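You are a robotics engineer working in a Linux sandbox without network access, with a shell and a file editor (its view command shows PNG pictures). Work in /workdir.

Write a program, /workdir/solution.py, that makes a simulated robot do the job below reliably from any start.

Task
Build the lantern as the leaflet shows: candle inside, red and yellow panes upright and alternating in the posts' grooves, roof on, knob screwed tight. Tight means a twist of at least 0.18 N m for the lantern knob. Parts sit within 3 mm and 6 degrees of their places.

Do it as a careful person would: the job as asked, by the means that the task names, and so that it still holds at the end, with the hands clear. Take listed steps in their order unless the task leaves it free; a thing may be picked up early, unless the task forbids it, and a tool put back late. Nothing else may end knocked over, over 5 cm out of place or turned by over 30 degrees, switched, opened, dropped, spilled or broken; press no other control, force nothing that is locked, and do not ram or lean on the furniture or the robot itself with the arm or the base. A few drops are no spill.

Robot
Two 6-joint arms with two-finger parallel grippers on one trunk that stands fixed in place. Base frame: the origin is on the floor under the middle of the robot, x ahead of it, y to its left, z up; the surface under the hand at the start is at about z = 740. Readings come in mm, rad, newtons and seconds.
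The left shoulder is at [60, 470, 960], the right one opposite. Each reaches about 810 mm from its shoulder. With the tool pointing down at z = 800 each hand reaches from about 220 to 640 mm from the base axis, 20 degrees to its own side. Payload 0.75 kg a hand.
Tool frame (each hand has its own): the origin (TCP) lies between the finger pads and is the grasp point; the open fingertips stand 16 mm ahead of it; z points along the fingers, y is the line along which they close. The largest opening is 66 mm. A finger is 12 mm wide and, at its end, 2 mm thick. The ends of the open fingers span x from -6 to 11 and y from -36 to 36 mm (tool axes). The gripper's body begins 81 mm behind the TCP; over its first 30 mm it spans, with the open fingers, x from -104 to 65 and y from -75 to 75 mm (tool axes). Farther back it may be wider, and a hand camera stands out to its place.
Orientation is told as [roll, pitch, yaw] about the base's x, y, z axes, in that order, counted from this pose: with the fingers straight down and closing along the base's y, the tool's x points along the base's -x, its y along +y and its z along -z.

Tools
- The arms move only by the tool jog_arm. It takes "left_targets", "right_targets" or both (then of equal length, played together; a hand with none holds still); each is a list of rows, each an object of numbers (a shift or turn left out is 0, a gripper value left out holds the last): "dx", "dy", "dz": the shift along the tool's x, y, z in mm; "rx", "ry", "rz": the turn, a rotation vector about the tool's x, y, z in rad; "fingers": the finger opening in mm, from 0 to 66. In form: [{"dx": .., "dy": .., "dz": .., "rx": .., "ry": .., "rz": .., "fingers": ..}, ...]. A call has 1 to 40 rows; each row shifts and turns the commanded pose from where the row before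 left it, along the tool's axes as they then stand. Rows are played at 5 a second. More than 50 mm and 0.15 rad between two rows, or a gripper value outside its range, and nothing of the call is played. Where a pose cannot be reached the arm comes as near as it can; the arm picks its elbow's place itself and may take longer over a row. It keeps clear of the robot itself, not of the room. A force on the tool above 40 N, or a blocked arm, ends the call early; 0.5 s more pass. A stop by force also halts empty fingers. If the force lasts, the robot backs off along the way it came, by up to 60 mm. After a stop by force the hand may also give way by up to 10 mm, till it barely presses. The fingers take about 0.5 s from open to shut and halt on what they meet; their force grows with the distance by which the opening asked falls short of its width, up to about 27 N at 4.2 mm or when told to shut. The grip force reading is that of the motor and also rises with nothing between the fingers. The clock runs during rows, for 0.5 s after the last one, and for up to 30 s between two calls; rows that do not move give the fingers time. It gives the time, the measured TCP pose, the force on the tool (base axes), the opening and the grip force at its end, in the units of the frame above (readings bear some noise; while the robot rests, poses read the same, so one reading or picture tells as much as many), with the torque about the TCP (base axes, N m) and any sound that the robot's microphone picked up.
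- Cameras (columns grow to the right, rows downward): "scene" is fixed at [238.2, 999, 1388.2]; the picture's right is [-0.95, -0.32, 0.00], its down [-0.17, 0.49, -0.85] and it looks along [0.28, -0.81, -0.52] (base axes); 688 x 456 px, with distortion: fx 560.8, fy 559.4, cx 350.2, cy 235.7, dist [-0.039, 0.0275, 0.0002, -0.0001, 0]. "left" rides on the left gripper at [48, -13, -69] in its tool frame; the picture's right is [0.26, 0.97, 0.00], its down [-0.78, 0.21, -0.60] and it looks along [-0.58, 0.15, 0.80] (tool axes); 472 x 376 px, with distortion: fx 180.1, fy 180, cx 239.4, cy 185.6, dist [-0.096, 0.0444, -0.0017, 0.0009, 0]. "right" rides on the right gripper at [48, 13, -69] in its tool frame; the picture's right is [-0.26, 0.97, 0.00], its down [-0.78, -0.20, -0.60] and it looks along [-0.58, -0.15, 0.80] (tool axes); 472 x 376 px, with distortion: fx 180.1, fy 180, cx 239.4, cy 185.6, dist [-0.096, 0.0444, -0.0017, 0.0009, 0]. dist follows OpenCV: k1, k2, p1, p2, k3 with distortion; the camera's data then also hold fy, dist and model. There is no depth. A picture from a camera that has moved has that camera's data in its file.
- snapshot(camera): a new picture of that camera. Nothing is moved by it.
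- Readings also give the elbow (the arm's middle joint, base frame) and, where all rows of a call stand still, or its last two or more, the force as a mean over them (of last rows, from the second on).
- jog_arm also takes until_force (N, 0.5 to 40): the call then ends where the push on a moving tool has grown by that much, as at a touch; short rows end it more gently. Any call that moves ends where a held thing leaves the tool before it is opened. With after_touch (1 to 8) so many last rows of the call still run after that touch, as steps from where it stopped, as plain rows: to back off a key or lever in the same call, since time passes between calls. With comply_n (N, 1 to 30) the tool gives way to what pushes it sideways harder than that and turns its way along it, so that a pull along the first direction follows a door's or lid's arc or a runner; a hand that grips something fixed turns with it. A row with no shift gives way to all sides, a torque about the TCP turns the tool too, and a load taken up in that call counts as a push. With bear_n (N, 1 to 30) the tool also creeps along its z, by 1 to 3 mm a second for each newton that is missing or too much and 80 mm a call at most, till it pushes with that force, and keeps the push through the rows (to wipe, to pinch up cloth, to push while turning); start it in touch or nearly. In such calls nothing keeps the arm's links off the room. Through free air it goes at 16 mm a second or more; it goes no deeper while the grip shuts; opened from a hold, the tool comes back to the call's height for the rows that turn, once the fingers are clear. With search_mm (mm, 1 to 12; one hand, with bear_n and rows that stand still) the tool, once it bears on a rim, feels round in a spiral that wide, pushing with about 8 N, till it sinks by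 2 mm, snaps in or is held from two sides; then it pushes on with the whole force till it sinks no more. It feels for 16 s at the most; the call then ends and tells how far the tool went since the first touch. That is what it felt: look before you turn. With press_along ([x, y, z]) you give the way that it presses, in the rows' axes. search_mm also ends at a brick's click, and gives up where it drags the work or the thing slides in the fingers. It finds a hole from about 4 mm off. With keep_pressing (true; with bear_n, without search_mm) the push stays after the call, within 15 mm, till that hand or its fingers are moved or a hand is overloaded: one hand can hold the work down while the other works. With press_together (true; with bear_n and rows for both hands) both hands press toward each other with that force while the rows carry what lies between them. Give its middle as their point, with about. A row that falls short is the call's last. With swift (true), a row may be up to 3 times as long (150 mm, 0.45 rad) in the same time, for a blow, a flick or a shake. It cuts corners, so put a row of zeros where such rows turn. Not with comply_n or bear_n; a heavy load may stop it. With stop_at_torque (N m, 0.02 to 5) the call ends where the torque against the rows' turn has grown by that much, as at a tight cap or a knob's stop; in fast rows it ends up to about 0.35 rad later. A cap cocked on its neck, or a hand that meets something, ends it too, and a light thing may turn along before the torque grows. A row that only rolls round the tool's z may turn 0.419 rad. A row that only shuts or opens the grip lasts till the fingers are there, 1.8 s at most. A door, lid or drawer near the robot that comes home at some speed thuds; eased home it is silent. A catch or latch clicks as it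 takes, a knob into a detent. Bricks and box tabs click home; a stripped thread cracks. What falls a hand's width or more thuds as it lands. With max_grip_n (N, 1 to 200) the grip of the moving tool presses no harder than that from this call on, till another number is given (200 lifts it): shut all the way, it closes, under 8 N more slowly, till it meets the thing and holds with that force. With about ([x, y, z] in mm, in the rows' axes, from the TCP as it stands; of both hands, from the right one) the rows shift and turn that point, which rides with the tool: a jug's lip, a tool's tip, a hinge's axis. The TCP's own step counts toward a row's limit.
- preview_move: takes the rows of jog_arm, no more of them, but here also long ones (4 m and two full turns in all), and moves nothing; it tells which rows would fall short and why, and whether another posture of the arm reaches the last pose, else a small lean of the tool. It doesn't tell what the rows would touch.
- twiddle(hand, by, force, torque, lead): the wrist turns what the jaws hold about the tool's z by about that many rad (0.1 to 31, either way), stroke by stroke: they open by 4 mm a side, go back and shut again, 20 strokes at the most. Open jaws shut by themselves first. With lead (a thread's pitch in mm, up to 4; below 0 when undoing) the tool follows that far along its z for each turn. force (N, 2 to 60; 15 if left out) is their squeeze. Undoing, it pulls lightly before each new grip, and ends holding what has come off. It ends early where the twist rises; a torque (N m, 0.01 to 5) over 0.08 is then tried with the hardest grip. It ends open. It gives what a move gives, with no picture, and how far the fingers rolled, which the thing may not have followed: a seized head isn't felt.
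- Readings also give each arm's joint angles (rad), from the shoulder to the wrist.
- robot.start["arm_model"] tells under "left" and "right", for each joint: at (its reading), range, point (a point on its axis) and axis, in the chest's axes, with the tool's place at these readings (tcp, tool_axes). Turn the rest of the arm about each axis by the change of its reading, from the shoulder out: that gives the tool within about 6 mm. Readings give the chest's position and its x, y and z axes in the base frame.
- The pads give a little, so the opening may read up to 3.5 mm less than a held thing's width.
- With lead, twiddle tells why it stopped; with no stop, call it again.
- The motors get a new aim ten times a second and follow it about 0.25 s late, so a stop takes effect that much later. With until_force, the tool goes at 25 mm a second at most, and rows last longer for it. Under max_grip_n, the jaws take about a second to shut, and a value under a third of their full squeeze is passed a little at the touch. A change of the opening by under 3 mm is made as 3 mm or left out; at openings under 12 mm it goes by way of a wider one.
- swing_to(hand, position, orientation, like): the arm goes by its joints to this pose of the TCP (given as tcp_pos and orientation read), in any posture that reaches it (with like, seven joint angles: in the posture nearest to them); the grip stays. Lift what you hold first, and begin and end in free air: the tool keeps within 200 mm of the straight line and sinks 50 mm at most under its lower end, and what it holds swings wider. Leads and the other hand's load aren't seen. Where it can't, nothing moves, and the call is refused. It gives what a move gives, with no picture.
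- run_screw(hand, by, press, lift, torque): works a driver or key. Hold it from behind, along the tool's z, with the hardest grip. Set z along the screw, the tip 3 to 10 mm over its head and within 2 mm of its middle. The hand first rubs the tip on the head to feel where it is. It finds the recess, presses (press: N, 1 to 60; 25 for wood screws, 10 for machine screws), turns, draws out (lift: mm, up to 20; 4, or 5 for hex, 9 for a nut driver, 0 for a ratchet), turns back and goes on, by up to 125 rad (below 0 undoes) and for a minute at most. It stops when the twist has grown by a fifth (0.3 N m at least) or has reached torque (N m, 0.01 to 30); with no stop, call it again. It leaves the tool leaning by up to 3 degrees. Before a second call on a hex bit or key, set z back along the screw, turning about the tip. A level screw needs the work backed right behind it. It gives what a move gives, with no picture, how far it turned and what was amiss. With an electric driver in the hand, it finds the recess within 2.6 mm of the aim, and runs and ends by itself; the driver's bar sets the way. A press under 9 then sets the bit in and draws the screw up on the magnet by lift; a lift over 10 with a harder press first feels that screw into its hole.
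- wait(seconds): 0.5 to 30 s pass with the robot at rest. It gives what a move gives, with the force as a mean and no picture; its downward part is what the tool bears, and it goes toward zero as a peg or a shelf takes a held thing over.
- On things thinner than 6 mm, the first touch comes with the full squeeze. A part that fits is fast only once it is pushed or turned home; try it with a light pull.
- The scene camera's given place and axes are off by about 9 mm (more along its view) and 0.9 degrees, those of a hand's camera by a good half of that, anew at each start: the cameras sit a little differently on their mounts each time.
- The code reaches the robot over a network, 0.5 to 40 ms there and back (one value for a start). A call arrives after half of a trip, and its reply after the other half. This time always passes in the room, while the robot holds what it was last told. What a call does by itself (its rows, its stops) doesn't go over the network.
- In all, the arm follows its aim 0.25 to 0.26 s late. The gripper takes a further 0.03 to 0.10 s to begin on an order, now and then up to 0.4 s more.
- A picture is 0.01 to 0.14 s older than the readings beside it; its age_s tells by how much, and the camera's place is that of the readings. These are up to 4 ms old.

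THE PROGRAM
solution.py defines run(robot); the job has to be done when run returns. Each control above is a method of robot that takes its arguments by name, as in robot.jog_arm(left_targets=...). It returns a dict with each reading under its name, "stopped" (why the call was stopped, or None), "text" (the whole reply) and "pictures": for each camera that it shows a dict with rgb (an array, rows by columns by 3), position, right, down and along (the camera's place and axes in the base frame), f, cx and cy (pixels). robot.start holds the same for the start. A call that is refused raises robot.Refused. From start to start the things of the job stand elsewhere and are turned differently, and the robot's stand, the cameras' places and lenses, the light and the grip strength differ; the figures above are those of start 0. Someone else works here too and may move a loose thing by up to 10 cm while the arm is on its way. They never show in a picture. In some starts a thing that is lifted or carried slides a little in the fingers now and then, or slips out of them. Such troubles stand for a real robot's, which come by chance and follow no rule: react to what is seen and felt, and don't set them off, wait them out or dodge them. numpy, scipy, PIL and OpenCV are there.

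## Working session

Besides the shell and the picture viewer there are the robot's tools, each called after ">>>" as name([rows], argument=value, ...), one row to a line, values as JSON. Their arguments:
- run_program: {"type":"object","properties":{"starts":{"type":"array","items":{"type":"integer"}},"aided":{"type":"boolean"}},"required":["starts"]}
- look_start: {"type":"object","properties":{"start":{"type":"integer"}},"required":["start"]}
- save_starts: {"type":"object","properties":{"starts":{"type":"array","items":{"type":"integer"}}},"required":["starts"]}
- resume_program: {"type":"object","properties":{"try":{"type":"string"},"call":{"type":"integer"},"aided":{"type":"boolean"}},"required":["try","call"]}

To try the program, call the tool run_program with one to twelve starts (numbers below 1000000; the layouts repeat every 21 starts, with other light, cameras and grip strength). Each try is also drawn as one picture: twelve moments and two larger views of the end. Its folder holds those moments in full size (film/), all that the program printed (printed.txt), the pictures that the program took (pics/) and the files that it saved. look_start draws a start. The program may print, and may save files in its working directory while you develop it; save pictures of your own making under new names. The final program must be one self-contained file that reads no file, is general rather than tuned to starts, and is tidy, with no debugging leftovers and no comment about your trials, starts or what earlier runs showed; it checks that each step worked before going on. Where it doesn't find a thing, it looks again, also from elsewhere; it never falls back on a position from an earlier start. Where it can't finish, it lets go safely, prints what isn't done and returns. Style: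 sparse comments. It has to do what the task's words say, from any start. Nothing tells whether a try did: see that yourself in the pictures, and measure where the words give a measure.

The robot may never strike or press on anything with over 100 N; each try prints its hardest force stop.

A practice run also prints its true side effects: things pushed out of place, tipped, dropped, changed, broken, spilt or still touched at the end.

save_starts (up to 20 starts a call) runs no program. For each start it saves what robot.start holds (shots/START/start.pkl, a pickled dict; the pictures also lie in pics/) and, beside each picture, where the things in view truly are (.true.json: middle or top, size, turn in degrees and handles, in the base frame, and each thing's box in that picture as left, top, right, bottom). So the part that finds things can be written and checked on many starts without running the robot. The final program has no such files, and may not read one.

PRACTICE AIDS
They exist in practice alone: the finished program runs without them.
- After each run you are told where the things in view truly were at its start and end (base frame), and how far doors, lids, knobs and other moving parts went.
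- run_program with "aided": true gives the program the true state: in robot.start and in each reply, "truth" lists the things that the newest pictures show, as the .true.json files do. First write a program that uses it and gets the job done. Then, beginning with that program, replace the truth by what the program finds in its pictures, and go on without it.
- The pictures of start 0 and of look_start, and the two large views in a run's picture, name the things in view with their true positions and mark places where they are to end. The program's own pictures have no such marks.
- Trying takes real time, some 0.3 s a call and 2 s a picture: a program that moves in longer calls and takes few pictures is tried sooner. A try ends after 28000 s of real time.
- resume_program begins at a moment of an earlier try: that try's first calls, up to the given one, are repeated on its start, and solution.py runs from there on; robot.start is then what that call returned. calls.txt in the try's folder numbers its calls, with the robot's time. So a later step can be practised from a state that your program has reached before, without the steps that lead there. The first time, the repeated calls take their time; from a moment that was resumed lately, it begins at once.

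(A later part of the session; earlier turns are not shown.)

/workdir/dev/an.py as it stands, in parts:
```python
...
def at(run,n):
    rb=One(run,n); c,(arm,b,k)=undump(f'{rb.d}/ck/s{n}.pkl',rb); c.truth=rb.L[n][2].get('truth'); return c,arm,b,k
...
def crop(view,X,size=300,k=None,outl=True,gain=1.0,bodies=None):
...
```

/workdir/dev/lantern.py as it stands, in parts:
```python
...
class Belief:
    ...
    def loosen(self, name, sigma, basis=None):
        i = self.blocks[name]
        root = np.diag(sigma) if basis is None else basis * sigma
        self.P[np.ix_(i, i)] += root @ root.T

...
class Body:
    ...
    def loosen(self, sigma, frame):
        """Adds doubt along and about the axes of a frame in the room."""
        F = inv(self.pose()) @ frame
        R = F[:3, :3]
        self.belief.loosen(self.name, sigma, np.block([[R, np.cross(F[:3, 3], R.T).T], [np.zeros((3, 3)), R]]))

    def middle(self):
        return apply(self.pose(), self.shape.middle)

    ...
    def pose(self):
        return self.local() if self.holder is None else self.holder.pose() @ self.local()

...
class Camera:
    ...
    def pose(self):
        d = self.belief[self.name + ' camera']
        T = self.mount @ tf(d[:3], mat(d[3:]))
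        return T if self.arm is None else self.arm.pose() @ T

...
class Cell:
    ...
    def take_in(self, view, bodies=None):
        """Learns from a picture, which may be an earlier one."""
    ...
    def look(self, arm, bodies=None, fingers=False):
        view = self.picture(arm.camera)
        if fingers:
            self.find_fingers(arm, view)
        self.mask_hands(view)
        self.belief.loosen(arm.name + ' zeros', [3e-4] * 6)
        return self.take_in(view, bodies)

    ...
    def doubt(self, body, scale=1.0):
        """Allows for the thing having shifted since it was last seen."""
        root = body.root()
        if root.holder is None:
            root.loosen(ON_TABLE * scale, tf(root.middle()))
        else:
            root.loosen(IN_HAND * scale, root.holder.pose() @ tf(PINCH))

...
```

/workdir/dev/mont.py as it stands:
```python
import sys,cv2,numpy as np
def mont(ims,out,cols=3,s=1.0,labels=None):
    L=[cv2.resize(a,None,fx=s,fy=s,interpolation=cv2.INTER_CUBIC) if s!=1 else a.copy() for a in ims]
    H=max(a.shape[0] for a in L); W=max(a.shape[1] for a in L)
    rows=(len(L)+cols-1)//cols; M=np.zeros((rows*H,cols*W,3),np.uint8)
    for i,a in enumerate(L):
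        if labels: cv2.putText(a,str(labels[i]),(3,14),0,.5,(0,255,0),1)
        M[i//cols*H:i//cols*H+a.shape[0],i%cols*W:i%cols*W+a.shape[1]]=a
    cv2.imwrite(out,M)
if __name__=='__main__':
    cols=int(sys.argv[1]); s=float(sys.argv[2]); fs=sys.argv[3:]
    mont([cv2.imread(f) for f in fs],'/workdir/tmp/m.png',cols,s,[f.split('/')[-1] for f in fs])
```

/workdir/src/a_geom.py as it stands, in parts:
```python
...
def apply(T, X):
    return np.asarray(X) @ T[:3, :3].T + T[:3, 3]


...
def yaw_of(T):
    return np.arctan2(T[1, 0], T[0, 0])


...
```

```bash
cd /workdir; cat dev/dbg.py dev/an.py dev/tr.py; for s in 6 8 9; do echo == $s; grep -n "watch" runs/027_start$s/out.txt | cut -c1-210 | awk '{k=$0; sub(/^[0-9]+:/,"",k); print}' | tail -8; done
```

```text
import pickle, time, os
import lantern as LN
from lantern import *
np.set_printoptions(precision=2,suppress=True,linewidth=200)
def draw(view,s=2,tint=True):
    im=cv2.resize(view.rgb[...,::-1],None,fx=s,fy=s,interpolation=cv2.INTER_CUBIC)
    if tint:
        m=cv2.resize((~view.free).astype('uint8'),None,fx=s,fy=s); im[cv2.morphologyEx(m,cv2.MORPH_GRADIENT,np.ones((2,2)))>0]=(255,120,0)
    for b,E in getattr(view,'outlines',{}).items():
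        uv=getattr(E,'final',E.uv); miss=np.abs(((uv-E.found)*E.normal).sum(1))
        for u,w,m in zip(uv,E.weight,miss):
            x,y=np.round((u+.5)*s-.5).astype(int); im[max(y,0):y+(2 if s>2 else 1),max(x,0):x+(2 if s>2 else 1)]=(0,255,0) if w>0 and m<1 else (255,0,255)
    return im
class Rec:
    """records all calls"""
    def __init__(s,robot): s.robot=robot; s.log=[('start',{},robot.start)]; s.start=robot.start; s.Refused=robot.Refused; s.truth=robot.start.get('truth'); s.n=0
    def __getattr__(s,n):
        def f(**k):
            r=getattr(s.robot,n)(**k); s.n+=1; s.log.append((n,k,{**r,'pictures':{c:{x:y for x,y in p.items() if x!='rgb'} for c,p in (r.get('pictures') or {}).items()}}))
            if r.get('truth'): s.truth=r['truth']
            if r.get('stopped'): print('   STOP',s.n,n,r['stopped'][:150])
            elif 'out of reach' in r.get('text',''): print('   REACH',s.n,r['text'].splitlines()[-1][:150])
            return r
        return f
    def save(s): pickle.dump(s.log,open('log.pkl','wb'))
    def true(s,name): return [(t['centre'],t['yaw'],t['tilt']) for t in s.truth if name in t['name']]
def hook(rec,quiet=False):
    os.makedirs('ov',exist_ok=True); ab=LN.absorb
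    def absorb(belief,view,camera,bodies,backdrop):
        bodies=list(bodies); ab(belief,view,camera,bodies,backdrop)
        for b,E in view.outlines.items(): E.final=view.project(apply(b.pose(),E.X))
        if not bodies or 'finger' in bodies[0].name: return
        cv2.imwrite(f'ov/{rec.n:04d}_{camera.name}.jpg',draw(view,3),[1,88])
        if not quiet: print(f'  [{rec.n} {camera.name}]',' '.join(f"{b.name.replace(' ','')}:{b.fit:.2f}/{b.points}" for b in bodies if b.points))
    LN.absorb=absorb
def from_truth(c,T,s=10):
    def one(n): return [t for t in T if n in t['name']]
    sg=[s,s,0,0,0,s/100]
    for b,n in ((c.base,'base'),(c.roof,'roof'),(c.candle,'candle')):
        t=one(n)[0]; b.put(None,flat(*t['centre'][:2],np.radians(t['yaw'])),sg if n!='candle' else [s,s,0,0,0,0])
    t=one('knob')[0]; c.knob.put(None,flat(*t['centre'][:2],np.radians(t['yaw']),754)@turn(ry(np.pi/2))@lift(-20),[0,s,s,.2,0,0])
    ts=one('post'); c.post_rack.put(None,flat(*np.mean([t['centre'][:2] for t in ts],0),np.radians(ts[0]['yaw'])),sg)
    for k,p in enumerate(c.posts): p.put(c.post_rack,tf((25*(1-2*(k//3)),55*(k%3-1),22.)),[.2,.2,0,.005,.005,.02])
    ts=one('pane'); c.pane_rack.put(None,flat(*np.mean([t['centre'][:2] for t in ts],0),np.radians(ts[0]['yaw']))@tf((0,2.8,0)),sg)
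    for k,p in enumerate(c.panes): p.put(c.pane_rack,tf((93*(k%3-1),32*(2*(k//3)-1),8.),rx(.052)),[.4,.3,0,.01,.002,.005])
    for k,p in enumerate(c.panes): p.shape=PANES[RED if k%2 else YELLOW]
    X=np.vstack([apply(b.pose(),b.shape.corners) for b in c.bodies])[:,:2]; c.span=np.array([X.min(0),X.max(0)])
def _named():
    D={n:getattr(LN,n) for n in ('BASE','ROOF','CANDLE','KNOB','POST_RACK','PANE_RACK','POST')}
    D.update({f'pane{k}':v for k,v in enumerate(PANES.values())}); D.update({f'tip{k}':v for k,v in FINGERTIPS.items()})
    for n in dir(LN):
        if n.endswith('_HANDLING'): D.update({f'{n}{k}':h for k,h in enumerate(getattr(LN,n).holds)})
    return D
def dump(c,path,extra=None):
    ids={id(v):k for k,v in _named().items()}; ids[id(c.robot)]='robot'
    class P(pickle.Pickler):
        def persistent_id(s,o): return 'rgb' if isinstance(o,np.ndarray) and o.ndim==3 and o.shape[0]>300 else ids.get(id(o))
    with open(path,'wb') as f: P(f).dump((c,extra))
def undump(path,robot=None):
    D=_named(); D['robot']=robot; D['rgb']=None
    class U(pickle.Unpickler):
        def persistent_load(s,k): return D[k]
    return U(open(path,'rb')).load()
def dumps(rec,d='ck'):
    os.makedirs(d,exist_ok=True); sg=Job.sight; ns=Job.next_step; rc=Job.recover
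    def sight(c,arm,*b,**k): dump(c,f'{d}/s{rec.n+1}.pkl',(arm,b,k)); return sg(c,arm,*b,**k)
    def next_step(c): dump(c,f'{d}/c{rec.n}.pkl'); f=ns(c); print(f'STEP {f.__name__} call {rec.n}'); return f
    def recover(c): dump(c,f'{d}/r{rec.n}.pkl'); return rc(c)
    Job.sight=sight; Job.next_step=next_step; Job.recover=recover
def st(a,tag='',goal=None):
    r=a.reply; T=a.pose(); n=a.name
    e='' if goal is None else (inv(goal)@T)[:3,3].round(1)
    if tag=='shut': print(f"   {tag} n={a.robot.n} t={r['time']:.0f} err={e} w={a.opening}")
def tb(c,e):
    import traceback
    print('  TROUBLE',getattr(c.robot,'n',''),e,'@'+'/'.join(f.name for f in traceback.extract_tb(e.__traceback__)[1:]))
def sp(c,body,seat,tag):
    tip=(0,0,-TENON*(body in c.posts))
    D=inv(c.base.pose()@seat)@body.pose(); a=body.holder; r=a.reply
    x=f" inhand={(c.belief[body.name]*[1,1,1,57,57,57]).round(1)} fit={body.fit:.2f}/{body.points}"
    if tag=='inspected': return print('   insp'+x)
    print(f"   {tag:8s} t={r['time']:.0f} tip={(apply(D,tip)-tip).round(1)} rot={(rv(D[:3,:3])*57.3).round(1)} Fz={r[a.name+'_wrist_force'][2]}"+(x if tag[:4]=='over' and not body.name.startswith(('post','pane')) else ''))
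LN.st=st; LN.sp=sp; LN.tb=tb
def near(rec,c,body):
    n=body.name.split()[0]; m=body.middle(); L=sorted(rec.true(n),key=lambda t:norm(t[0]-m)); print('   TRUE',body.name,L[:1],'est',m.round(1),round(np.degrees(yaw_of(body.pose()))))
def calibrate(c):
    big=[c.base,c.roof,c.post_rack,c.pane_rack]
    for a,R in ((c.left,c.post_rack),(c.right,c.pane_rack)):
        p=R.pose()[:3,3]; d=p[:2]-a.shoulder[:2]; h=np.arctan2(d[1],d[0]); p=np.r_[a.shoulder[:2]+unit(d)*min(norm(d),430),1020]
        for i,(dh,t) in enumerate(((0,0),(-1.3*a.side,0),(-2.2*a.side,-.5),(1.2*a.side,-.3))):
            c.go(a,leaning(p,h+dh,t),40); c.look(a,big if i<2 else None,fingers=True)
        park(c,a)
def park(c,a): c.park(a)
from rp import *
from dbg import *
from mont import mont
class One:
    Refused=Exception
    def __init__(s,run,n): s.d,s.L=logs(run); s.n=n
    def snapshot(s,camera):
        n=s.n+(s.L[s.n][1]['camera']!=camera); return {'pictures':{camera:picture(s.d,s.L,n)}}
from functools import lru_cache
logs=lru_cache(8)(load_log)
def at(run,n):
    rb=One(run,n); c,(arm,b,k)=undump(f'{rb.d}/ck/s{n}.pkl',rb); c.truth=rb.L[n][2].get('truth'); return c,arm,b,k
def sights(run): return sorted(int(f.split('/s')[-1][:-4]) for f in glob.glob(f'/workdir/runs/{run}/ck/s*.pkl'))
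def crop(view,X,size=300,k=None,outl=True,gain=1.0,bodies=None):
    uv=view.project(X); m=(uv.min(0)+uv.max(0))/2; k=k or size/(np.ptp(uv,axis=0).max()+16)
    M=np.array([[k,0,size/2-k*m[0]],[0,k,size/2-k*m[1]]]); im=cv2.warpAffine(view.rgb[...,::-1],M,(size,size),flags=cv2.INTER_CUBIC)
    if gain!=1: im=(255*(im/255.)**(1/gain)).astype('uint8')
    mk=cv2.warpAffine((~view.free).astype('uint8'),M,(size,size)); im[cv2.morphologyEx(mk,cv2.MORPH_GRADIENT,np.ones((2,2)))>0]=(255,120,0)
    for b,E in view.outlines.items() if outl else ():
        if bodies and b not in bodies: continue
        U=view.project(apply(b.pose(),E.X)); miss=np.abs(E.misses(view,b.pose()))
        for u,w,e in zip(U,E.weight,miss):
            x,y=np.round(M@[*u,1]).astype(int)
            if 0<x<size and 0<y<size: im[y-1:y+1,x-1:x+1]=(0,255,0) if w>0 and e<1 else (255,0,255)
    return im
def terr(c,body):
    """estimate minus truth of the body's middle, frames tied by the base (base axes)"""
    T=c.truth; B=[t for t in T if 'base' in t['name']]; n=body.name.split()[0]; L=[t for t in T if n in t['name'] and 'holder' not in t['name']]
    if not B or not L: return None
    m=body.middle()-c.base.middle(); t=min(L,key=lambda t:norm(np.subtract(t['centre'],B[0]['centre'])-m))
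    return m-np.subtract(t['centre'],B[0]['centre'])
"""truth changes over a run: tr.py RUN name [from to]  (prints states not seen before)"""
import sys,pickle,numpy as np
run,name=sys.argv[1:3]; a,b=(int(x) for x in (sys.argv[3:5] or (0,9999)))
L=pickle.load(open(f'/workdir/runs/{run}/log.pkl','rb')); seen=[]; out=[]
for n,(c,k,r) in enumerate(L):
    new=[]
    for t in r.get('truth') or ():
        if name in t['name']:
            v=np.r_[t['centre'],t['yaw'],t['tilt']].astype(float)
            if not any(np.abs(v-s).max()<.9 for s in seen): seen.append(v); new.append(' '.join(f'{x:.0f}' for x in v))
    if new and a<=n<=b: out.append(f"{n}:{' | '.join(new)}")
print('; '.join(out))
== 6
127:    watch base:0.96/285 roof:0.97/102 knob:0.90/40 post r:0.93/281 pane r:0.33/45 ['pane 2:0.11/26']
128:  TROUBLE 217 the pane rack is not where it was @watch
131:    watch base:0.96/285 roof:0.97/102 knob:0.95/40 post r:0.93/281 pane r:0.33/45 ['pane 2:0.11/26']
132:  TROUBLE 223 the pane rack is not where it was @watch
135:    watch base:0.96/286 roof:0.97/102 knob:0.90/40 post r:0.93/281 pane r:0.33/45 ['pane 2:0.11/26']
136:  TROUBLE 229 the pane rack is not where it was @watch
139:    watch base:0.95/286 roof:0.97/102 knob:0.90/40 post r:0.93/281 pane r:0.33/45 ['pane 2:0.11/26']
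140:  TROUBLE 235 the pane rack is not where it was @watch
== 8
137:    watch base:0.00/0 roof:0.90/88 knob:1.00/51 post r:0.99/117 pane r:0.76/324 ['pane 4:0.33/44']
151:    watch base:1.00/71 roof:0.78/131 knob:1.00/51 post r:1.00/72 pane r:0.75/310 ['pane 0:0.21/45', 'pane 4:0.39/44']
167:    watch base:0.90/92 roof:0.90/105 knob:1.00/51 post r:0.97/31 pane r:0.87/265 []
183:    watch base:0.82/106 roof:0.83/115 knob:1.00/51 post r:1.00/168 pane r:0.79/222 ['pane 4:0.38/44']
198:    watch base:0.86/96 roof:0.78/131 knob:1.00/51 post r:1.00/117 pane r:0.80/174 []
211:    watch base:0.92/41 roof:0.91/68 knob:1.00/51 post r:1.00/18 pane r:0.78/89 []
223:    watch base:0.00/0 knob:1.00/51 post r:1.00/61 pane r:0.78/124 []
235:    watch base:0.00/0 post r:1.00/58 pane r:0.73/105 []
== 9
308:    watch base:0.40/57 knob:0.00/0 post r:1.00/26 pane r:0.00/0 ['roof:0.26/45']
309:  TROUBLE 557 the base is not where it was @watch
312:    watch base:0.31/60 knob:0.91/46 post r:0.00/0 pane r:1.00/149 ['roof:0.16/48']
313:  TROUBLE 563 the base is not where it was @watch
316:    watch base:0.30/59 knob:1.00/46 post r:0.00/0 pane r:1.00/149 ['roof:0.14/48']
317:  TROUBLE 569 the base is not where it was @watch
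320:    watch base:0.28/60 knob:0.96/46 post r:0.00/0 pane r:1.00/149 ['roof:0.12/48']
321:  TROUBLE 575 the base is not where it was @watch
```

```bash
cd /workdir; grep -n "watch\|TROUBLE\|STOP\|spot\|^site\|fetch" runs/027_start6/out.txt | cut -c1-170 | head -60; python3 dev/tr.py 027_start6 pane; python3 dev/tr.py 027_start6 base
```

```text
2:    spot knob 0.87@[411.  32.] 0.63@[413.  28.] 0.21@[585. 758.]
3:    spot knob 0.75@[414.  29.] 0.66@[414.  30.] 0.65@[424.  21.]
4:    spot candle 0.78@[435.  93.] 0.29@[479. 810.] 0.27@[375. 808.]
5:    spot candle 0.77@[435.  95.] 0.77@[436.  95.] 0.77@[435.  95.]
7:    watch base:0.95/239 roof:0.97/101 candle:0.97/59 knob:0.95/40 post r:0.96/343 pane r:0.85/140 ['pane 0:0.50/36']
9:site [515. 208.] cost 4.7 now inf []
10:fetch base 0.7 l-45 [515. 208. 740.]
13:  TROUBLE 37 the base is not where it was @arrange/shift/fetch/take/sight/sight
14:    spot base 0.72@[650.  43.] 0.59@[649.  42.] 0.29@[648.  42.]
15:    spot base 0.63@[654.  44.] 0.46@[653.  44.]
16:    watch base:0.90/229 roof:0.97/101 candle:0.98/59 knob:0.90/40 post r:0.96/343 pane r:0.89/87 ['pane 4:0.45/10']
18:site [525. 198.] cost 5.3 now inf []
19:fetch base 1.7 l-60 [525. 198. 740.]
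23:   STOP 56 jog_arm stopped in row 8 (left hand): the force on the tool passed its limit at 40 N (the readings are from after the stop); the commanded pose is now the m
24:  TROUBLE 56 the left arm was stopped: stopped in row 8 (left hand): the force on the tool passed its limit at 40 N (the readings are from after the stop); the command
25:    watch roof:0.97/101 candle:0.97/59 knob:0.90/40 post r:0.96/343 pane r:0.78/55 ['base:0.47/221']
27:site [525. 198.] cost 5.0 now inf []
28:fetch base 0.5 l-60 [525. 198. 740.]
31:    watch base:0.93/200 roof:0.97/102 candle:0.97/59 knob:0.90/40 post r:0.95/265 pane r:0.81/64 ['pane 0:0.29/17']
33:site [523. 201.] cost -2.7 now 3.3 []
34:    watch base:0.92/200 roof:0.97/102 candle:0.97/59 knob:0.95/40 post r:0.95/265 pane r:0.81/64 ['pane 0:0.29/17']
36:fetch candle 1.2 l-48 [523. 201. 769.]
45:    watch base:0.95/123 roof:0.97/102 knob:0.00/0 post r:0.95/262 pane r:0.72/247 ['pane 0:0.28/32', 'pane 3:0.23/21']
47:fetch post 5 4.1 l-15 [592. 179. 769.]
91:    watch base:0.95/259 roof:0.97/102 knob:1.00/25 post r:0.94/281 pane r:0.52/79 ['pane 1:0.09/17', 'pane 2:0.46/33']
92:  TROUBLE 161 the pane rack is not where it was @watch
93:    spot pane rack 0.59@[ 460. -211.] 0.30@[ 457. -179.] 0.25@[ 473. -304.]
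94:    spot pane rack 0.61@[ 460. -211.]
95:    watch base:0.96/285 roof:0.97/102 knob:0.90/40 post r:0.93/281 pane r:0.34/45 ['pane 2:0.12/26']
96:  TROUBLE 169 the pane rack is not where it was @watch
97:    spot pane rack 0.59@[ 460. -211.] 0.37@[ 458. -191.] 0.27@[ 465. -250.]
98:    spot pane rack 0.63@[ 461. -212.]
99:    watch base:0.96/285 roof:0.97/102 knob:0.95/40 post r:0.93/281 pane r:0.33/45 ['pane 2:0.11/26']
100:  TROUBLE 175 the pane rack is not where it was @watch
101:    spot pane rack 0.61@[ 460. -212.] 0.38@[ 459. -201.] 0.28@[ 464. -245.]
102:    spot pane rack 0.62@[ 460. -212.]
103:    watch base:0.95/286 roof:0.97/102 knob:0.95/40 post r:0.93/281 pane r:0.33/45 ['pane 2:0.11/26']
104:  TROUBLE 181 the pane rack is not where it was @watch
105:    spot pane rack 0.60@[ 460. -211.] 0.30@[ 456. -177.] 0.30@[ 464. -241.]
106:    spot pane rack 0.61@[ 460. -212.]
107:    watch base:0.96/285 roof:0.97/102 knob:0.90/40 post r:0.93/281 pane r:0.33/45 ['pane 2:0.11/26']
108:  TROUBLE 187 the pane rack is not where it was @watch
109:    spot pane rack 0.60@[ 460. -211.] 0.29@[ 465. -250.] 0.27@[ 454. -165.]
110:    spot pane rack 0.63@[ 460. -212.]
111:    watch base:0.95/286 roof:0.97/102 knob:1.00/40 post r:0.93/281 pane r:0.33/45 ['pane 2:0.11/26']
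112:  TROUBLE 193 the pane rack is not where it was @watch
113:    spot pane rack 0.59@[ 460. -212.] 0.36@[ 463. -232.] 0.35@[ 457. -189.]
114:    spot pane rack 0.62@[ 460. -211.]
115:    watch base:0.96/285 roof:0.96/102 knob:0.90/40 post r:0.93/281 pane r:0.34/45 ['pane 2:0.14/26']
116:  TROUBLE 199 the pane rack is not where it was @watch
117:    spot pane rack 0.61@[ 460. -212.] 0.31@[ 464. -244.] 0.30@[ 456. -180.]
118:    spot pane rack 0.61@[ 460. -212.]
119:    watch base:0.95/286 roof:0.97/102 knob:0.95/40 post r:0.93/281 pane r:0.33/45 ['pane 2:0.11/26']
120:  TROUBLE 205 the pane rack is not where it was @watch
121:    spot pane rack 0.59@[ 460. -211.] 0.36@[ 457. -188.] 0.29@[ 465. -249.]
122:    spot pane rack 0.61@[ 460. -212.]
123:    watch base:0.95/286 roof:0.97/102 knob:0.95/40 post r:0.93/281 pane r:0.33/45 ['pane 2:0.11/26']
124:  TROUBLE 211 the pane rack is not where it was @watch
125:    spot pane rack 0.62@[ 460. -211.] 0.36@[ 457. -190.] 0.35@[ 463. -232.]
126:    spot pane rack 0.62@[ 461. -212.]
0:415 -123 802 -82 3 | 428 -215 802 -82 3 | 441 -307 802 -82 3 | 479 -114 802 -82 3 | 491 -207 802 -82 3 | 504 -299 802 -82 3
0:617 137 840 -11 0; 36:651 44 840 -14 0; 54:652 44 840 -14 0; 55:650 49 848 -13 1; 56:644 66 844 -16 3; 59:644 66 843 -16 2; 60:523 202 853 42 3; 62:523 201 841 42 1; 63:522 202 840 42 0
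```

```bash
cd /workdir; sed -n '285,312p' runs/027_start9/out.txt | cut -c1-220; python3 dev/tr.py 027_start9 roof; python3 dev/tr.py 027_start9 post 500 600;  python3 dev/tr.py 027_start9 base
```

```text
    sight ['base', 'roof'] 1 [0.96 0.47]
    sight ['base', 'roof'] 5 [1.   0.52]
   over (0, 0) t=1131 tip=[ 0.2  0.7 64.2] rot=[-0.2  0.2  0.1] Fz=0.2 inhand=[ 1.1  0.5  0.3  0.2 -2.2 -0. ] fit=0.47/111
   tried    t=1132 tip=[ 1.   0.  55.4] rot=[-0.2  0.3 -0.2] Fz=1.9
   tried    t=1134 tip=[ 0.2  1.  51.6] rot=[ 0.   0.1 -0.1] Fz=-1.4
   home     t=1136 tip=[2.4 1.2 1.4] rot=[ 0.2 -0.3 -0.3] Fz=8.0
   seated roof [ 1.1 -0.5  4.5] 0.76/183
  TROUBLE 525 the roof is not where it was @mount_roof/fit/insert
    confirm roof 0.98/143 [2.4 0.7 3.3]
    confirm roof 0.94/110 [ 2.6 -0.3  3.3]
    confirm roof 0.98/133 [2.  1.3 3.3]
    spot roof 0.27@[574. 532.] 0.13@[669. 480.] 0.12@[554. 540.]
    spot roof 0.17@[517. 565.] 0.15@[515. 565.] 0.11@[575. 621.]
    spot roof 0.07@[807. 522.]
    spot roof 0.11@[383. 215.] 0.11@[427. 212.] 0.10@[426. 211.]
    spot roof 0.09@[611. 370.]
    spot roof 
    spot roof 
    spot roof 
    spot roof 
    spot roof 
  TROUBLE 553 the roof cannot be found @recover/recover/find
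    confirm roof 0.98/145 [2.5 0.9 2.8]
    watch base:0.40/57 knob:0.00/0 post r:1.00/26 pane r:0.00/0 ['roof:0.26/45']
  TROUBLE 557 the base is not where it was @watch
    spot base 0.50@[538. 444.] 0.17@[537. 830.] 0.10@[807. 550.]
    spot base 0.53@[538. 444.] 0.37@[538. 444.] 0.35@[538. 445.]
    watch base:0.31/60 knob:0.91/46 post r:0.00/0 pane r:1.00/149 ['roof:0.16/48']
0:714 258 768 -83 0; 514:715 258 768 -83 0; 515:712 259 784 -82 1; 516:543 442 981 -80 0; 519:542 442 963 -80 2; 520:543 441 955 -80 2; 521:543 442 951 -80 2; 522:542 442 904 -78 3
502:598 488 817 40 0; 522:530 513 817 101 1 | 554 371 817 -82 1 | 487 397 817 -141 1 | 475 467 817 157 1; 523:531 513 817 101 1 | 476 467 817 157 1; 548:610 416 817 -21 2
0:578 -15 840 -110 0; 48:575 -11 854 -110 1; 49:560 3 860 -111 6; 50:560 3 859 -111 6; 52:559 5 853 -111 6; 53:549 18 851 -113 7; 57:548 24 845 -117 3; 58:548 24 845 -118 3; 61:536 31 845 -113 4; 62:536 31 845 -113 3; 65:521 41 847 -105 5; 69:509 52 846 -114 4; 73:497 55 851 -119 7; 76:497 54 851 -119 7; 77:473 56 861 -126 8; 78:473 56 861 -125 8; 80:473 55 860 -126 8; 81:539 373 1056 -37 5; 82:537 434 855 -18 5; 84:541 442 841 -20 0; 85:542 442 840 -21 0
```

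```bash
cd /workdir; python3 dev/tr.py 027_start9 pane 250 600; sed -n '276,286p' runs/027_start9/out.txt | cut -c1-200; ls runs/027_start9/ov | awk -F_ '$1>=510 && $1<=535' | tr '\n' ' '; cat dev/mont.py; for r in 026_start1 026_start5 027_start8 027_start11; do python3 dev/tr.py $r roof | tr ';' '\n' | tail -3 | tr '\n' ';'; python3 dev/tr.py $r base | tr ';' '\n' | tail -1; grep "seated roof" runs/$r/out.txt; done
```

```text
296:486 -413 802 -94 3 | 550 -418 802 -95 3; 297:492 -321 802 -94 3 | 485 -413 802 -94 3 | 563 -233 802 -94 3 | 556 -326 802 -94 3 | 548 -418 822 -95 1; 298:533 -212 1001 -94 42; 299:345 118 1006 -125 34; 301:346 118 1006 -126 34; 306:344 119 1004 -125 34; 309:317 275 953 100 0; 312:480 433 951 100 0; 314:483 432 940 100 1; 316:481 432 938 100 0; 317:480 432 928 100 0; 318:481 432 923 100 0; 319:482 432 829 99 0; 320:481 433 824 99 0; 334:484 -413 824 -94 2; 335:489 -226 993 -91 47; 336:344 117 1005 -126 34; 345:344 117 1005 -125 34; 348:379 251 1051 -141 1; 351:504 492 952 -140 0; 353:505 491 939 -141 1; 355:504 490 938 -140 0; 356:503 491 928 -141 0; 357:503 490 920 -140 0; 358:503 490 826 -141 0 | 481 432 824 99 0; 359:503 490 824 -141 0; 372:557 -326 802 -94 3; 373:554 -326 822 -94 1; 374:503 -136 991 -96 44; 375:346 116 1006 -126 34; 376:346 117 1006 -126 34; 385:346 117 1007 -126 34; 386:347 117 1006 -126 34; 388:395 147 952 160 1; 391:519 385 953 160 0; 393:520 385 937 160 0; 394:521 384 926 160 0; 395:522 384 923 160 0; 396:521 384 829 160 0; 397:519 385 824 159 0 | 480 432 824 98 0; 410:494 -321 802 -94 2; 411:499 -228 802 -94 3 | 489 -321 823 -95 1; 412:421 -27 900 -115 55; 413:343 116 1009 -126 34; 415:344 116 1010 -126 34; 420:343 116 1010 -126 34; 421:342 116 1009 -126 34; 423:536 313 1052 39 0; 426:582 393 952 39 0; 428:583 393 938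 39 0; 430:580 394 941 39 0; 431:581 395 929 39 0; 432:582 394 922 39 0; 433:582 394 827 39 1; 434:581 394 824 39 0; 446:565 -233 802 -94 2; 447:561 -233 820 -94 2; 448:433 -4 924 -101 45; 449:333 117 929 -114 39; 450:333 117 928 -114 39; 451:334 117 928 -114 39; 456:334 117 927 -114 39; 459:321 263 953 160 1; 460:321 263 954 160 1; 461:321 264 954 160 1; 462:565 500 954 159 0; 464:565 501 941 159 0; 465:566 501 929 159 0; 466:565 501 922 159 0; 467:565 500 826 159 0; 468:564 501 824 159 0; 479:494 -228 823 -94 1; 480:375 69 956 -123 44; 481:347 115 1005 -126 34; 483:347 115 1006 -126 34; 491:564 612 956 -81 0; 492:565 612 956 -81 0; 494:603 451 953 -81 0; 496:604 451 939 -80 0; 498:603 452 942 -80 0; 499:603 451 930 -80 0; 500:604 452 926 -80 0 | 564 500 824 159 0; 501:603 452 920 -80 0; 502:604 452 830 -81 0; 503:604 452 824 -81 0; 517:524 -323 751 -94 0; 522:605 452 824 -81 1 | 503 489 824 -141 1 | 521 384 824 159 1 | 481 431 824 99 1; 523:605 452 824 -80 0 | 481 432 824 99 1; 548:582 393 824 39 1
   seated pane 0 [ 0.2 -2.1  1.2] 0.92/94
    watch base:0.00/0 roof:1.00/21 knob:0.91/46 post r:1.00/30 pane r:1.00/151 []
STEP mount_roof call 506
fetch roof 2.4 l30 [537. 444. 872.]
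    sight ['roof'] 1.0 [0.48]
    sight ['roof'] 5 [0.57]
    sight ['roof'] 1.0 [0.46]
    sight ['roof'] 5 [0.47]
   shut n=514 t=1120 err=[-0.3  0.3  0.8] w=33.2
    sight ['base', 'roof'] 1 [0.96 0.47]
    sight ['base', 'roof'] 5 [1.   0.52]
0510_left.jpg 0512_left.jpg 0518_left.jpg 0518_scene.jpg 0525_left.jpg 0528_left.jpg 0530_left.jpg 0532_left.jpg 0534_left.jpg import sys,cv2,numpy as np
def mont(ims,out,cols=3,s=1.0,labels=None):
    L=[cv2.resize(a,None,fx=s,fy=s,interpolation=cv2.INTER_CUBIC) if s!=1 else a.copy() for a in ims]
    H=max(a.shape[0] for a in L); W=max(a.shape[1] for a in L)
    rows=(len(L)+cols-1)//cols; M=np.zeros((rows*H,cols*W,3),np.uint8)
    for i,a in enumerate(L):
        if labels: cv2.putText(a,str(labels[i]),(3,14),0,.5,(0,255,0),1)
        M[i//cols*H:i//cols*H+a.shape[0],i%cols*W:i%cols*W+a.shape[1]]=a
    cv2.imwrite(out,M)
if __name__=='__main__':
    cols=int(sys.argv[1]); s=float(sys.argv[2]); fs=sys.argv[3:]
    mont([cv2.imread(f) for f in fs],'/workdir/tmp/m.png',cols,s,[f.split('/')[-1] for f in fs])
 436:450 198 900 81 0; 437:450 197 900 81 0; 438:449 198 900 81 0; 507:450 198 840 -159 0
   seated roof [ 0.5 -0.   0.9] 0.90/174
 462:401 97 949 71 2; 463:401 98 900 71 0; 464:400 98 900 71 0; 47:400 98 840 -170 0
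   seated roof [0.6 0.3 1.1] 0.90/156
 468:413 493 946 60 1; 469:414 492 900 60 0; 470:413 492 900 60 0; 592:413 492 840 -180 0
   seated roof [0.5 0.3 1.1] 0.98/179
 449:435 135 900 -98 0; 450:434 135 900 -98 0; 576:435 135 900 -99 0; 582:435 135 840 140 0
   seated roof [0.6 0.1 0.5] 0.98/169
```

```bash
cd /workdir; python3 dev/mont.py 2 0.5 runs/027_start9/ov/0518_left.jpg runs/027_start9/ov/0525_left.jpg runs/027_start9/ov/0528_left.jpg runs/027_start9/ov/0530_left.jpg; ls runs/027_start9 runs/027_start9/film | head -40
```

```text
runs/027_start9:
calls.txt
ck
film
film.png
lantern.py
log.pkl
out.txt
ov
pics
printed.txt
solution.py

runs/027_start9/film:
00_0s.png
01_101s.png
02_153s.png
03_257s.png
04_430s.png
05_549s.png
06_717s.png
07_832s.png
08_996s.png
09_1194s.png
10_1226s.png
11_1245s.png
```

View /workdir/tmp/m.png

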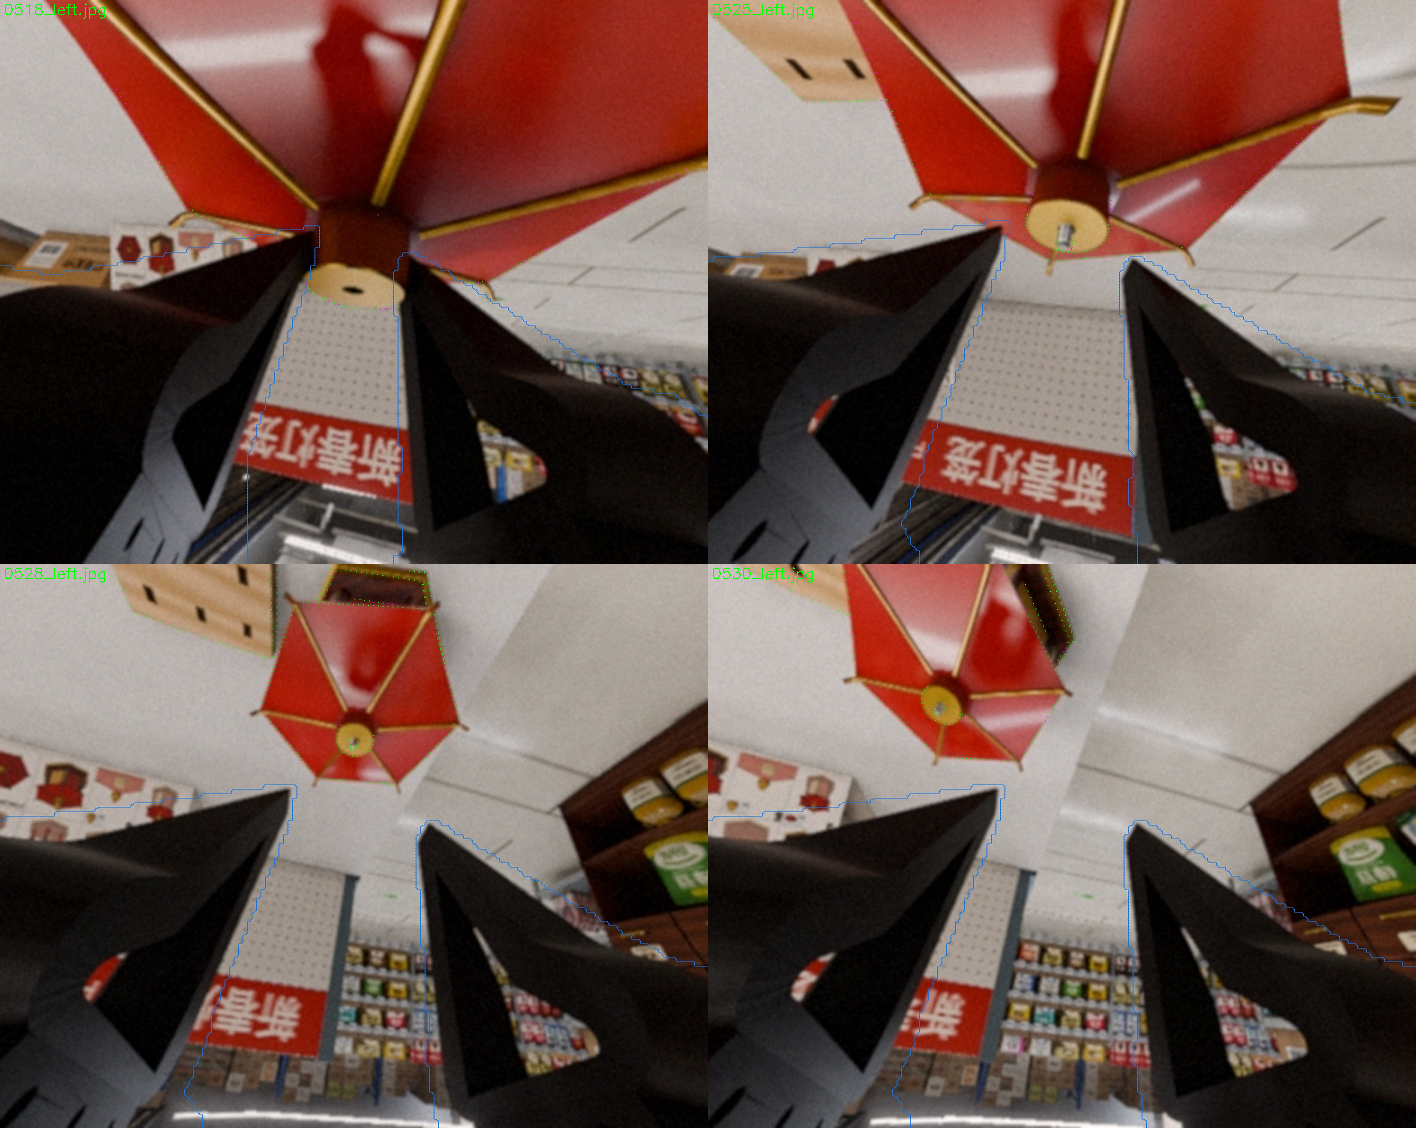

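```bash
cd /workdir; for r in 026_start1 026_start5 027_start8 027_start11; do n=$(grep "STEP mount_roof" runs/$r/out.txt | tail -1 | awk '{print $4}'); ls runs/$r/ov | awk -F_ -v n=$n '$1>n && $1<n+16' | tr '\n' ' '; echo; grep -A8 "STEP mount_roof" runs/$r/out.txt | grep "sight\|over" | cut -c1-150; done
```

```text
0453_left.jpg 0455_left.jpg 0462_left.jpg 0462_scene.jpg 
    sight ['base', 'roof'] 1 [0.94]
   over (0, 0) t=957 tip=[-1.4 -0.4 64.7] rot=[0.2 0.5 0.1] Fz=1.4 inhand=[ 1.   0.6  1.5  0.7 -1.   0. ] fit=0.94/149
    sight ['base', 'roof'] 0.1 [0.94]
   over (0, 0) t=959 tip=[-1.  -0.1 66.7] rot=[-0.2  0.2  0.2] Fz=1.1 inhand=[ 1.   0.6  1.5  0.7 -1.   0. ] fit=0.94/149
0436_left.jpg 0438_left.jpg 0445_left.jpg 0445_scene.jpg 
    sight ['base', 'roof'] 1 [0.88 0.85 0.85]
   over (0, 0) t=919 tip=[-0.8 -0.2 65.2] rot=[0.1 0.3 0.1] Fz=-1.2 inhand=[ 0.3  0.2  1.   0.3 -0.5 -0. ] fit=0.85/131
```

```bash
cd /workdir; python3 dev/mont.py 3 0.42 runs/027_start9/ov/0510_left.jpg runs/027_start9/ov/0512_left.jpg runs/027_start9/ov/0518_scene.jpg runs/027_start8/ov/0455_left.jpg runs/027_start8/ov/0462_left.jpg runs/027_start11/ov/0445_left.jpg
```

```text
(no output)
```

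View /workdir/tmp/m.png

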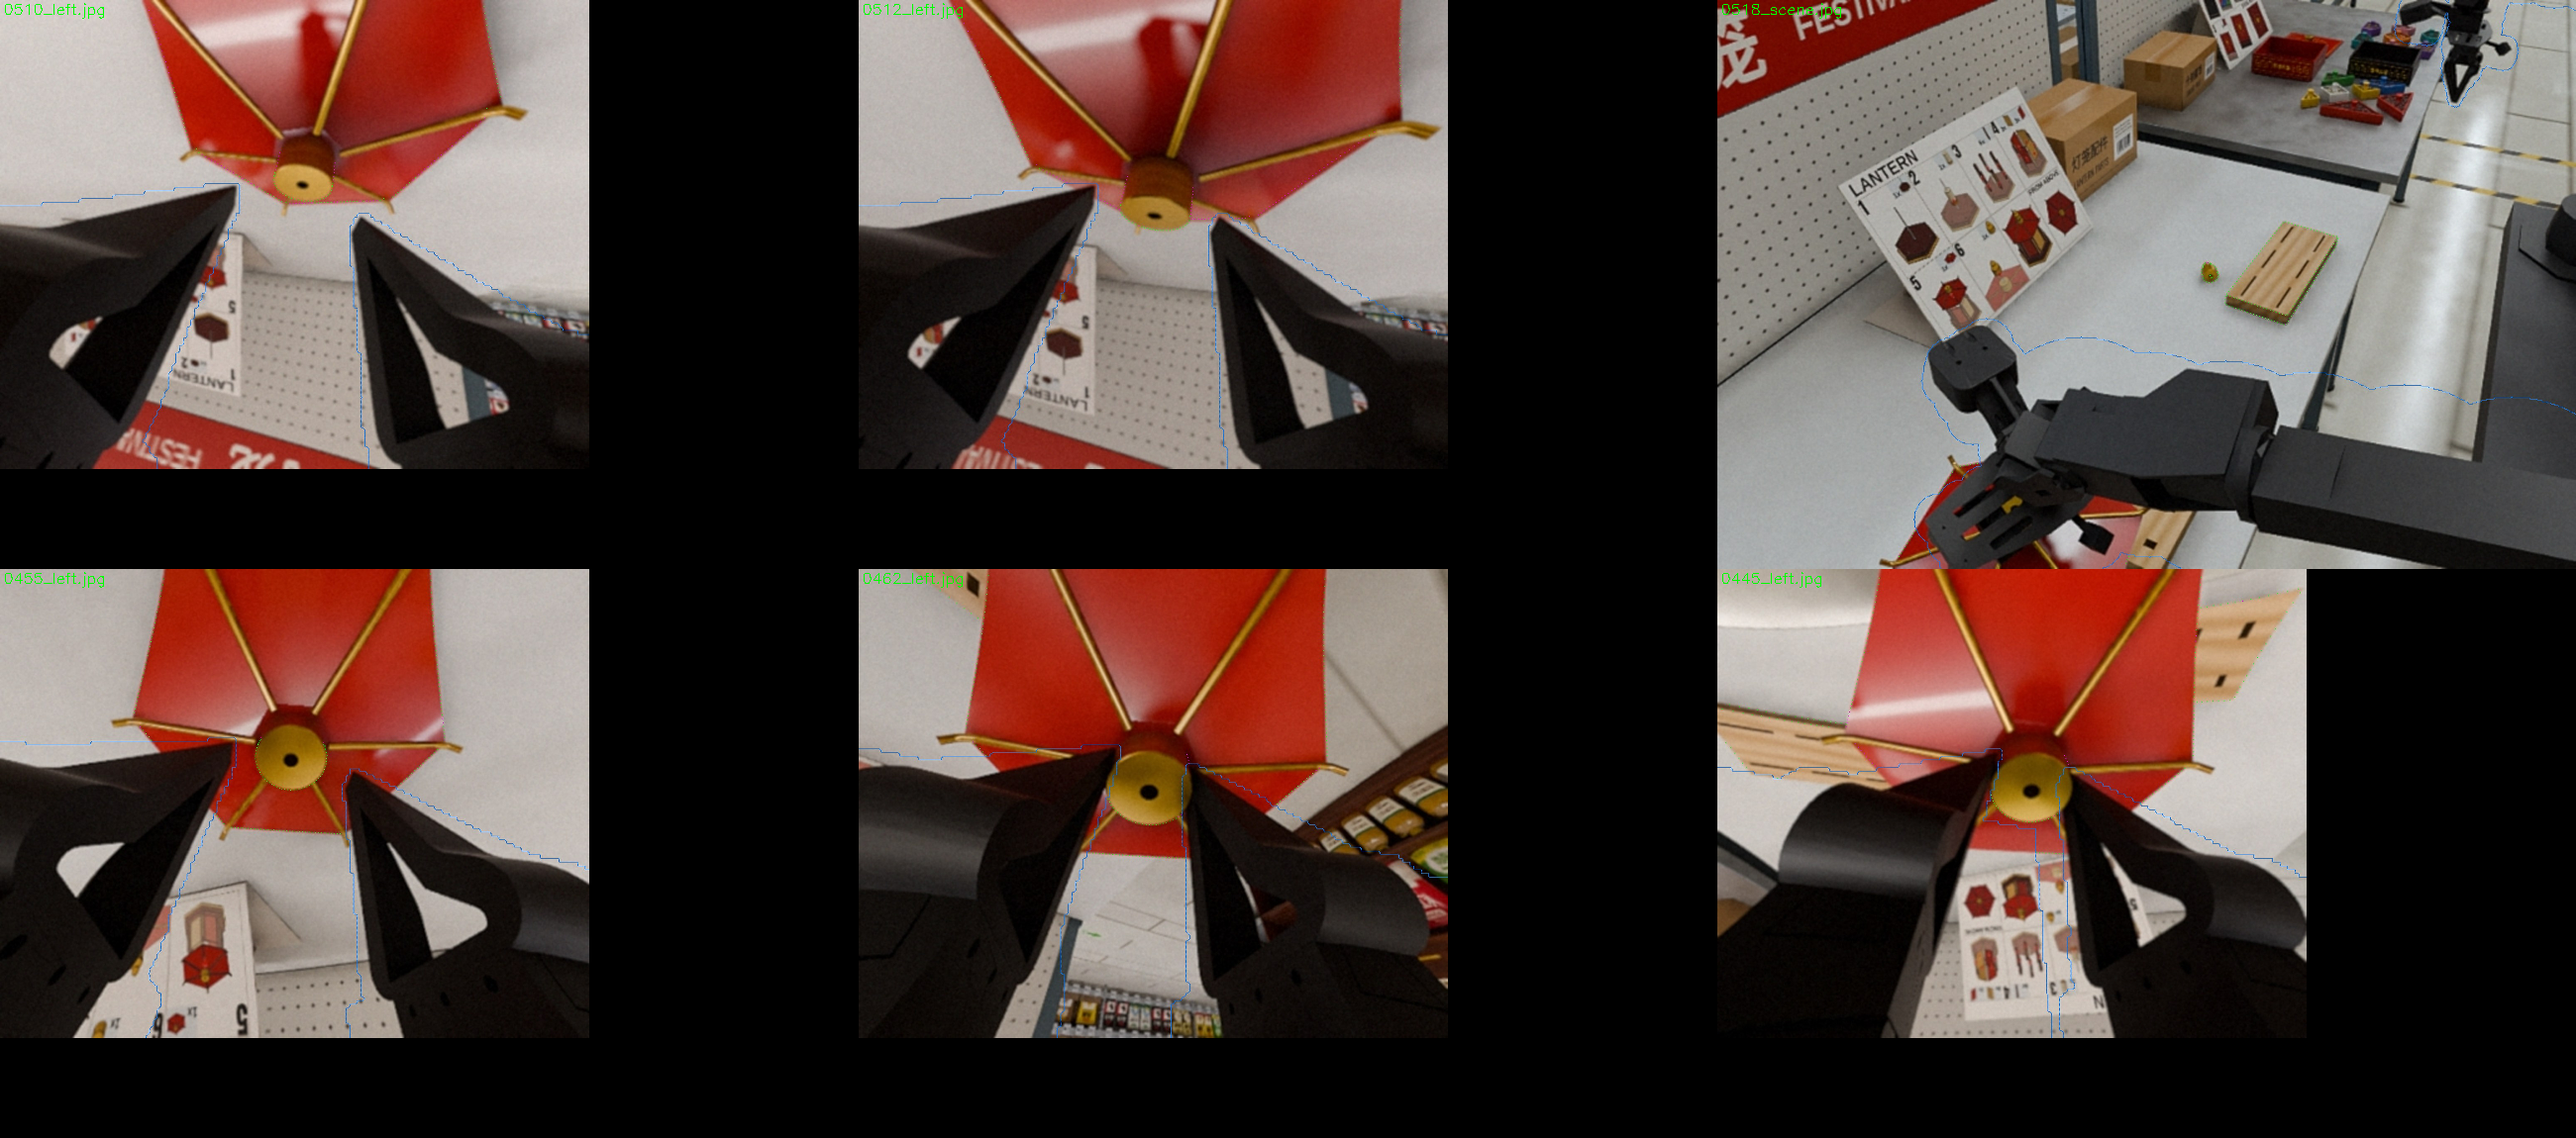

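```bash
cd /workdir/dev; cat > an12.py <<'E'
from an import *
run='027_start9'
for n in (510,512):
    c,arm,b,k=at(run,n)
    print('before',c.roof.pose()[:3,3].round(1),np.degrees(rv(c.roof.pose()[:3,:3])).round(1),'base',c.base.pose()[:3,3].round(1),np.degrees(yaw_of(c.base.pose())).round(1))
    i=c.belief.blocks['roof']; print(' sig',np.sqrt(np.diag(c.belief.P)[i]), 'q',arm.q)
    print(' zeros',c.belief['left zeros'].round(3), np.sqrt(np.diag(c.belief.P)[c.belief.blocks['left zeros']]).round(4))
    v=c.look(arm,[]); c.doubt(c.roof,5); c.take_in(v)
    print(' fit',c.roof.fit,c.roof.pose()[:3,3].round(1),np.degrees(rv(c.roof.pose()[:3,:3])).round(1))
    c.roof.loosen([3,3,3,.05,.05,.05],tf(c.roof.middle())); c.take_in(v)
    print(' free',c.roof.fit,c.roof.pose()[:3,3].round(1),np.degrees(rv(c.roof.pose()[:3,:3])).round(1))
    print([t for t in c.truth if 'roof' in t['name']][0]['centre'])
E
python3 an12.py
```

```text
before [711.  260.8 740. ] [ 0.   0.  37.3] base [536.7 444.5 740. ] 39.6
 sig [1.36 1.7  0.   0.   0.   0.  ] q [-0.29  0.91  0.94 -0.11  0.77  0.16]
 zeros [-0.    0.   -0.01  0.03  0.01 -0.  ] [0. 0. 0. 0. 0. 0.]
 fit 0.5733680372680864 [709.3 261.5 740. ] [ 0.   0.  36.8]
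 free 0.7647676311472994 [709.6 261.6 740. ] [-0.4 -0.8 36.9]
[714.0, 258.0, 768.0]
before [710.  261.2 740. ] [ 0.  0. 37.] base [536.7 444.5 740. ] 39.6
 sig [1.52 1.8  0.   0.   0.   0.01] q [-0.28  1.    0.85 -0.11  0.76  0.16]
 zeros [-0.    0.   -0.01  0.03  0.01 -0.  ] [0. 0. 0. 0. 0. 0.]
 fit 0.4711359664493026 [709.6 262.3 740. ] [ 0.   0.  37.1]
 free 0.5602058268844816 [709.8 262.5 740.2] [-1.1 -1.5 37.2]
[714.0, 258.0, 768.0]
```

```bash
cd /workdir/dev; cat > an12.py <<'E'
from an import *
run='027_start9'
ims=[]
for n in (510,512):
    c,arm,b,k=at(run,n)
    v=c.look(arm,[]); c.doubt(c.roof,5); c.take_in(v)
    ims.append(crop(v,apply(c.roof.pose(),c.roof.shape.corners),600,k=1.9))
    for i in range(3):
        c.belief.loosen('left zeros',[.004,.004,.004,.015,.015,.015]); c.doubt(c.roof,5); c.take_in(v)
        print(' free',c.roof.fit,c.roof.pose()[:3,3].round(1),np.degrees(rv(c.roof.pose()[:3,:3])).round(1),c.belief['left zeros']*57.3)
    ims.append(crop(v,apply(c.roof.pose(),c.roof.shape.corners),600,k=1.9))
mont(ims,'/workdir/tmp/m.png',2)
E
python3 an12.py
```

```text
 free 0.7639420061235487 [705.7 262.2 740. ] [ 0.  0. 37.] [-0.06 -0.05 -0.68  1.62  1.39 -0.24]
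 free 0.7647676311472994 [705.4 262.3 740. ] [ 0.  0. 37.] [-0.06 -0.07 -0.69  1.62  1.49 -0.25]
 free 0.7589389936471084 [705.4 262.2 740. ] [ 0.  0. 37.] [-0.06 -0.07 -0.69  1.62  1.48 -0.25]
 free 0.5658079713466139 [703.1 264.3 740. ] [ 0.   0.  37.1] [-0.07 -0.15 -0.7   1.85  2.27 -0.19]
 free 0.5658079713466139 [702.2 264.5 740. ] [ 0.   0.  37.1] [-0.06 -0.18 -0.71  1.84  2.54 -0.21]
 free 0.5723346129345048 [702.1 264.5 740. ] [ 0.   0.  37.1] [-0.06 -0.19 -0.71  1.83  2.56 -0.22]
```

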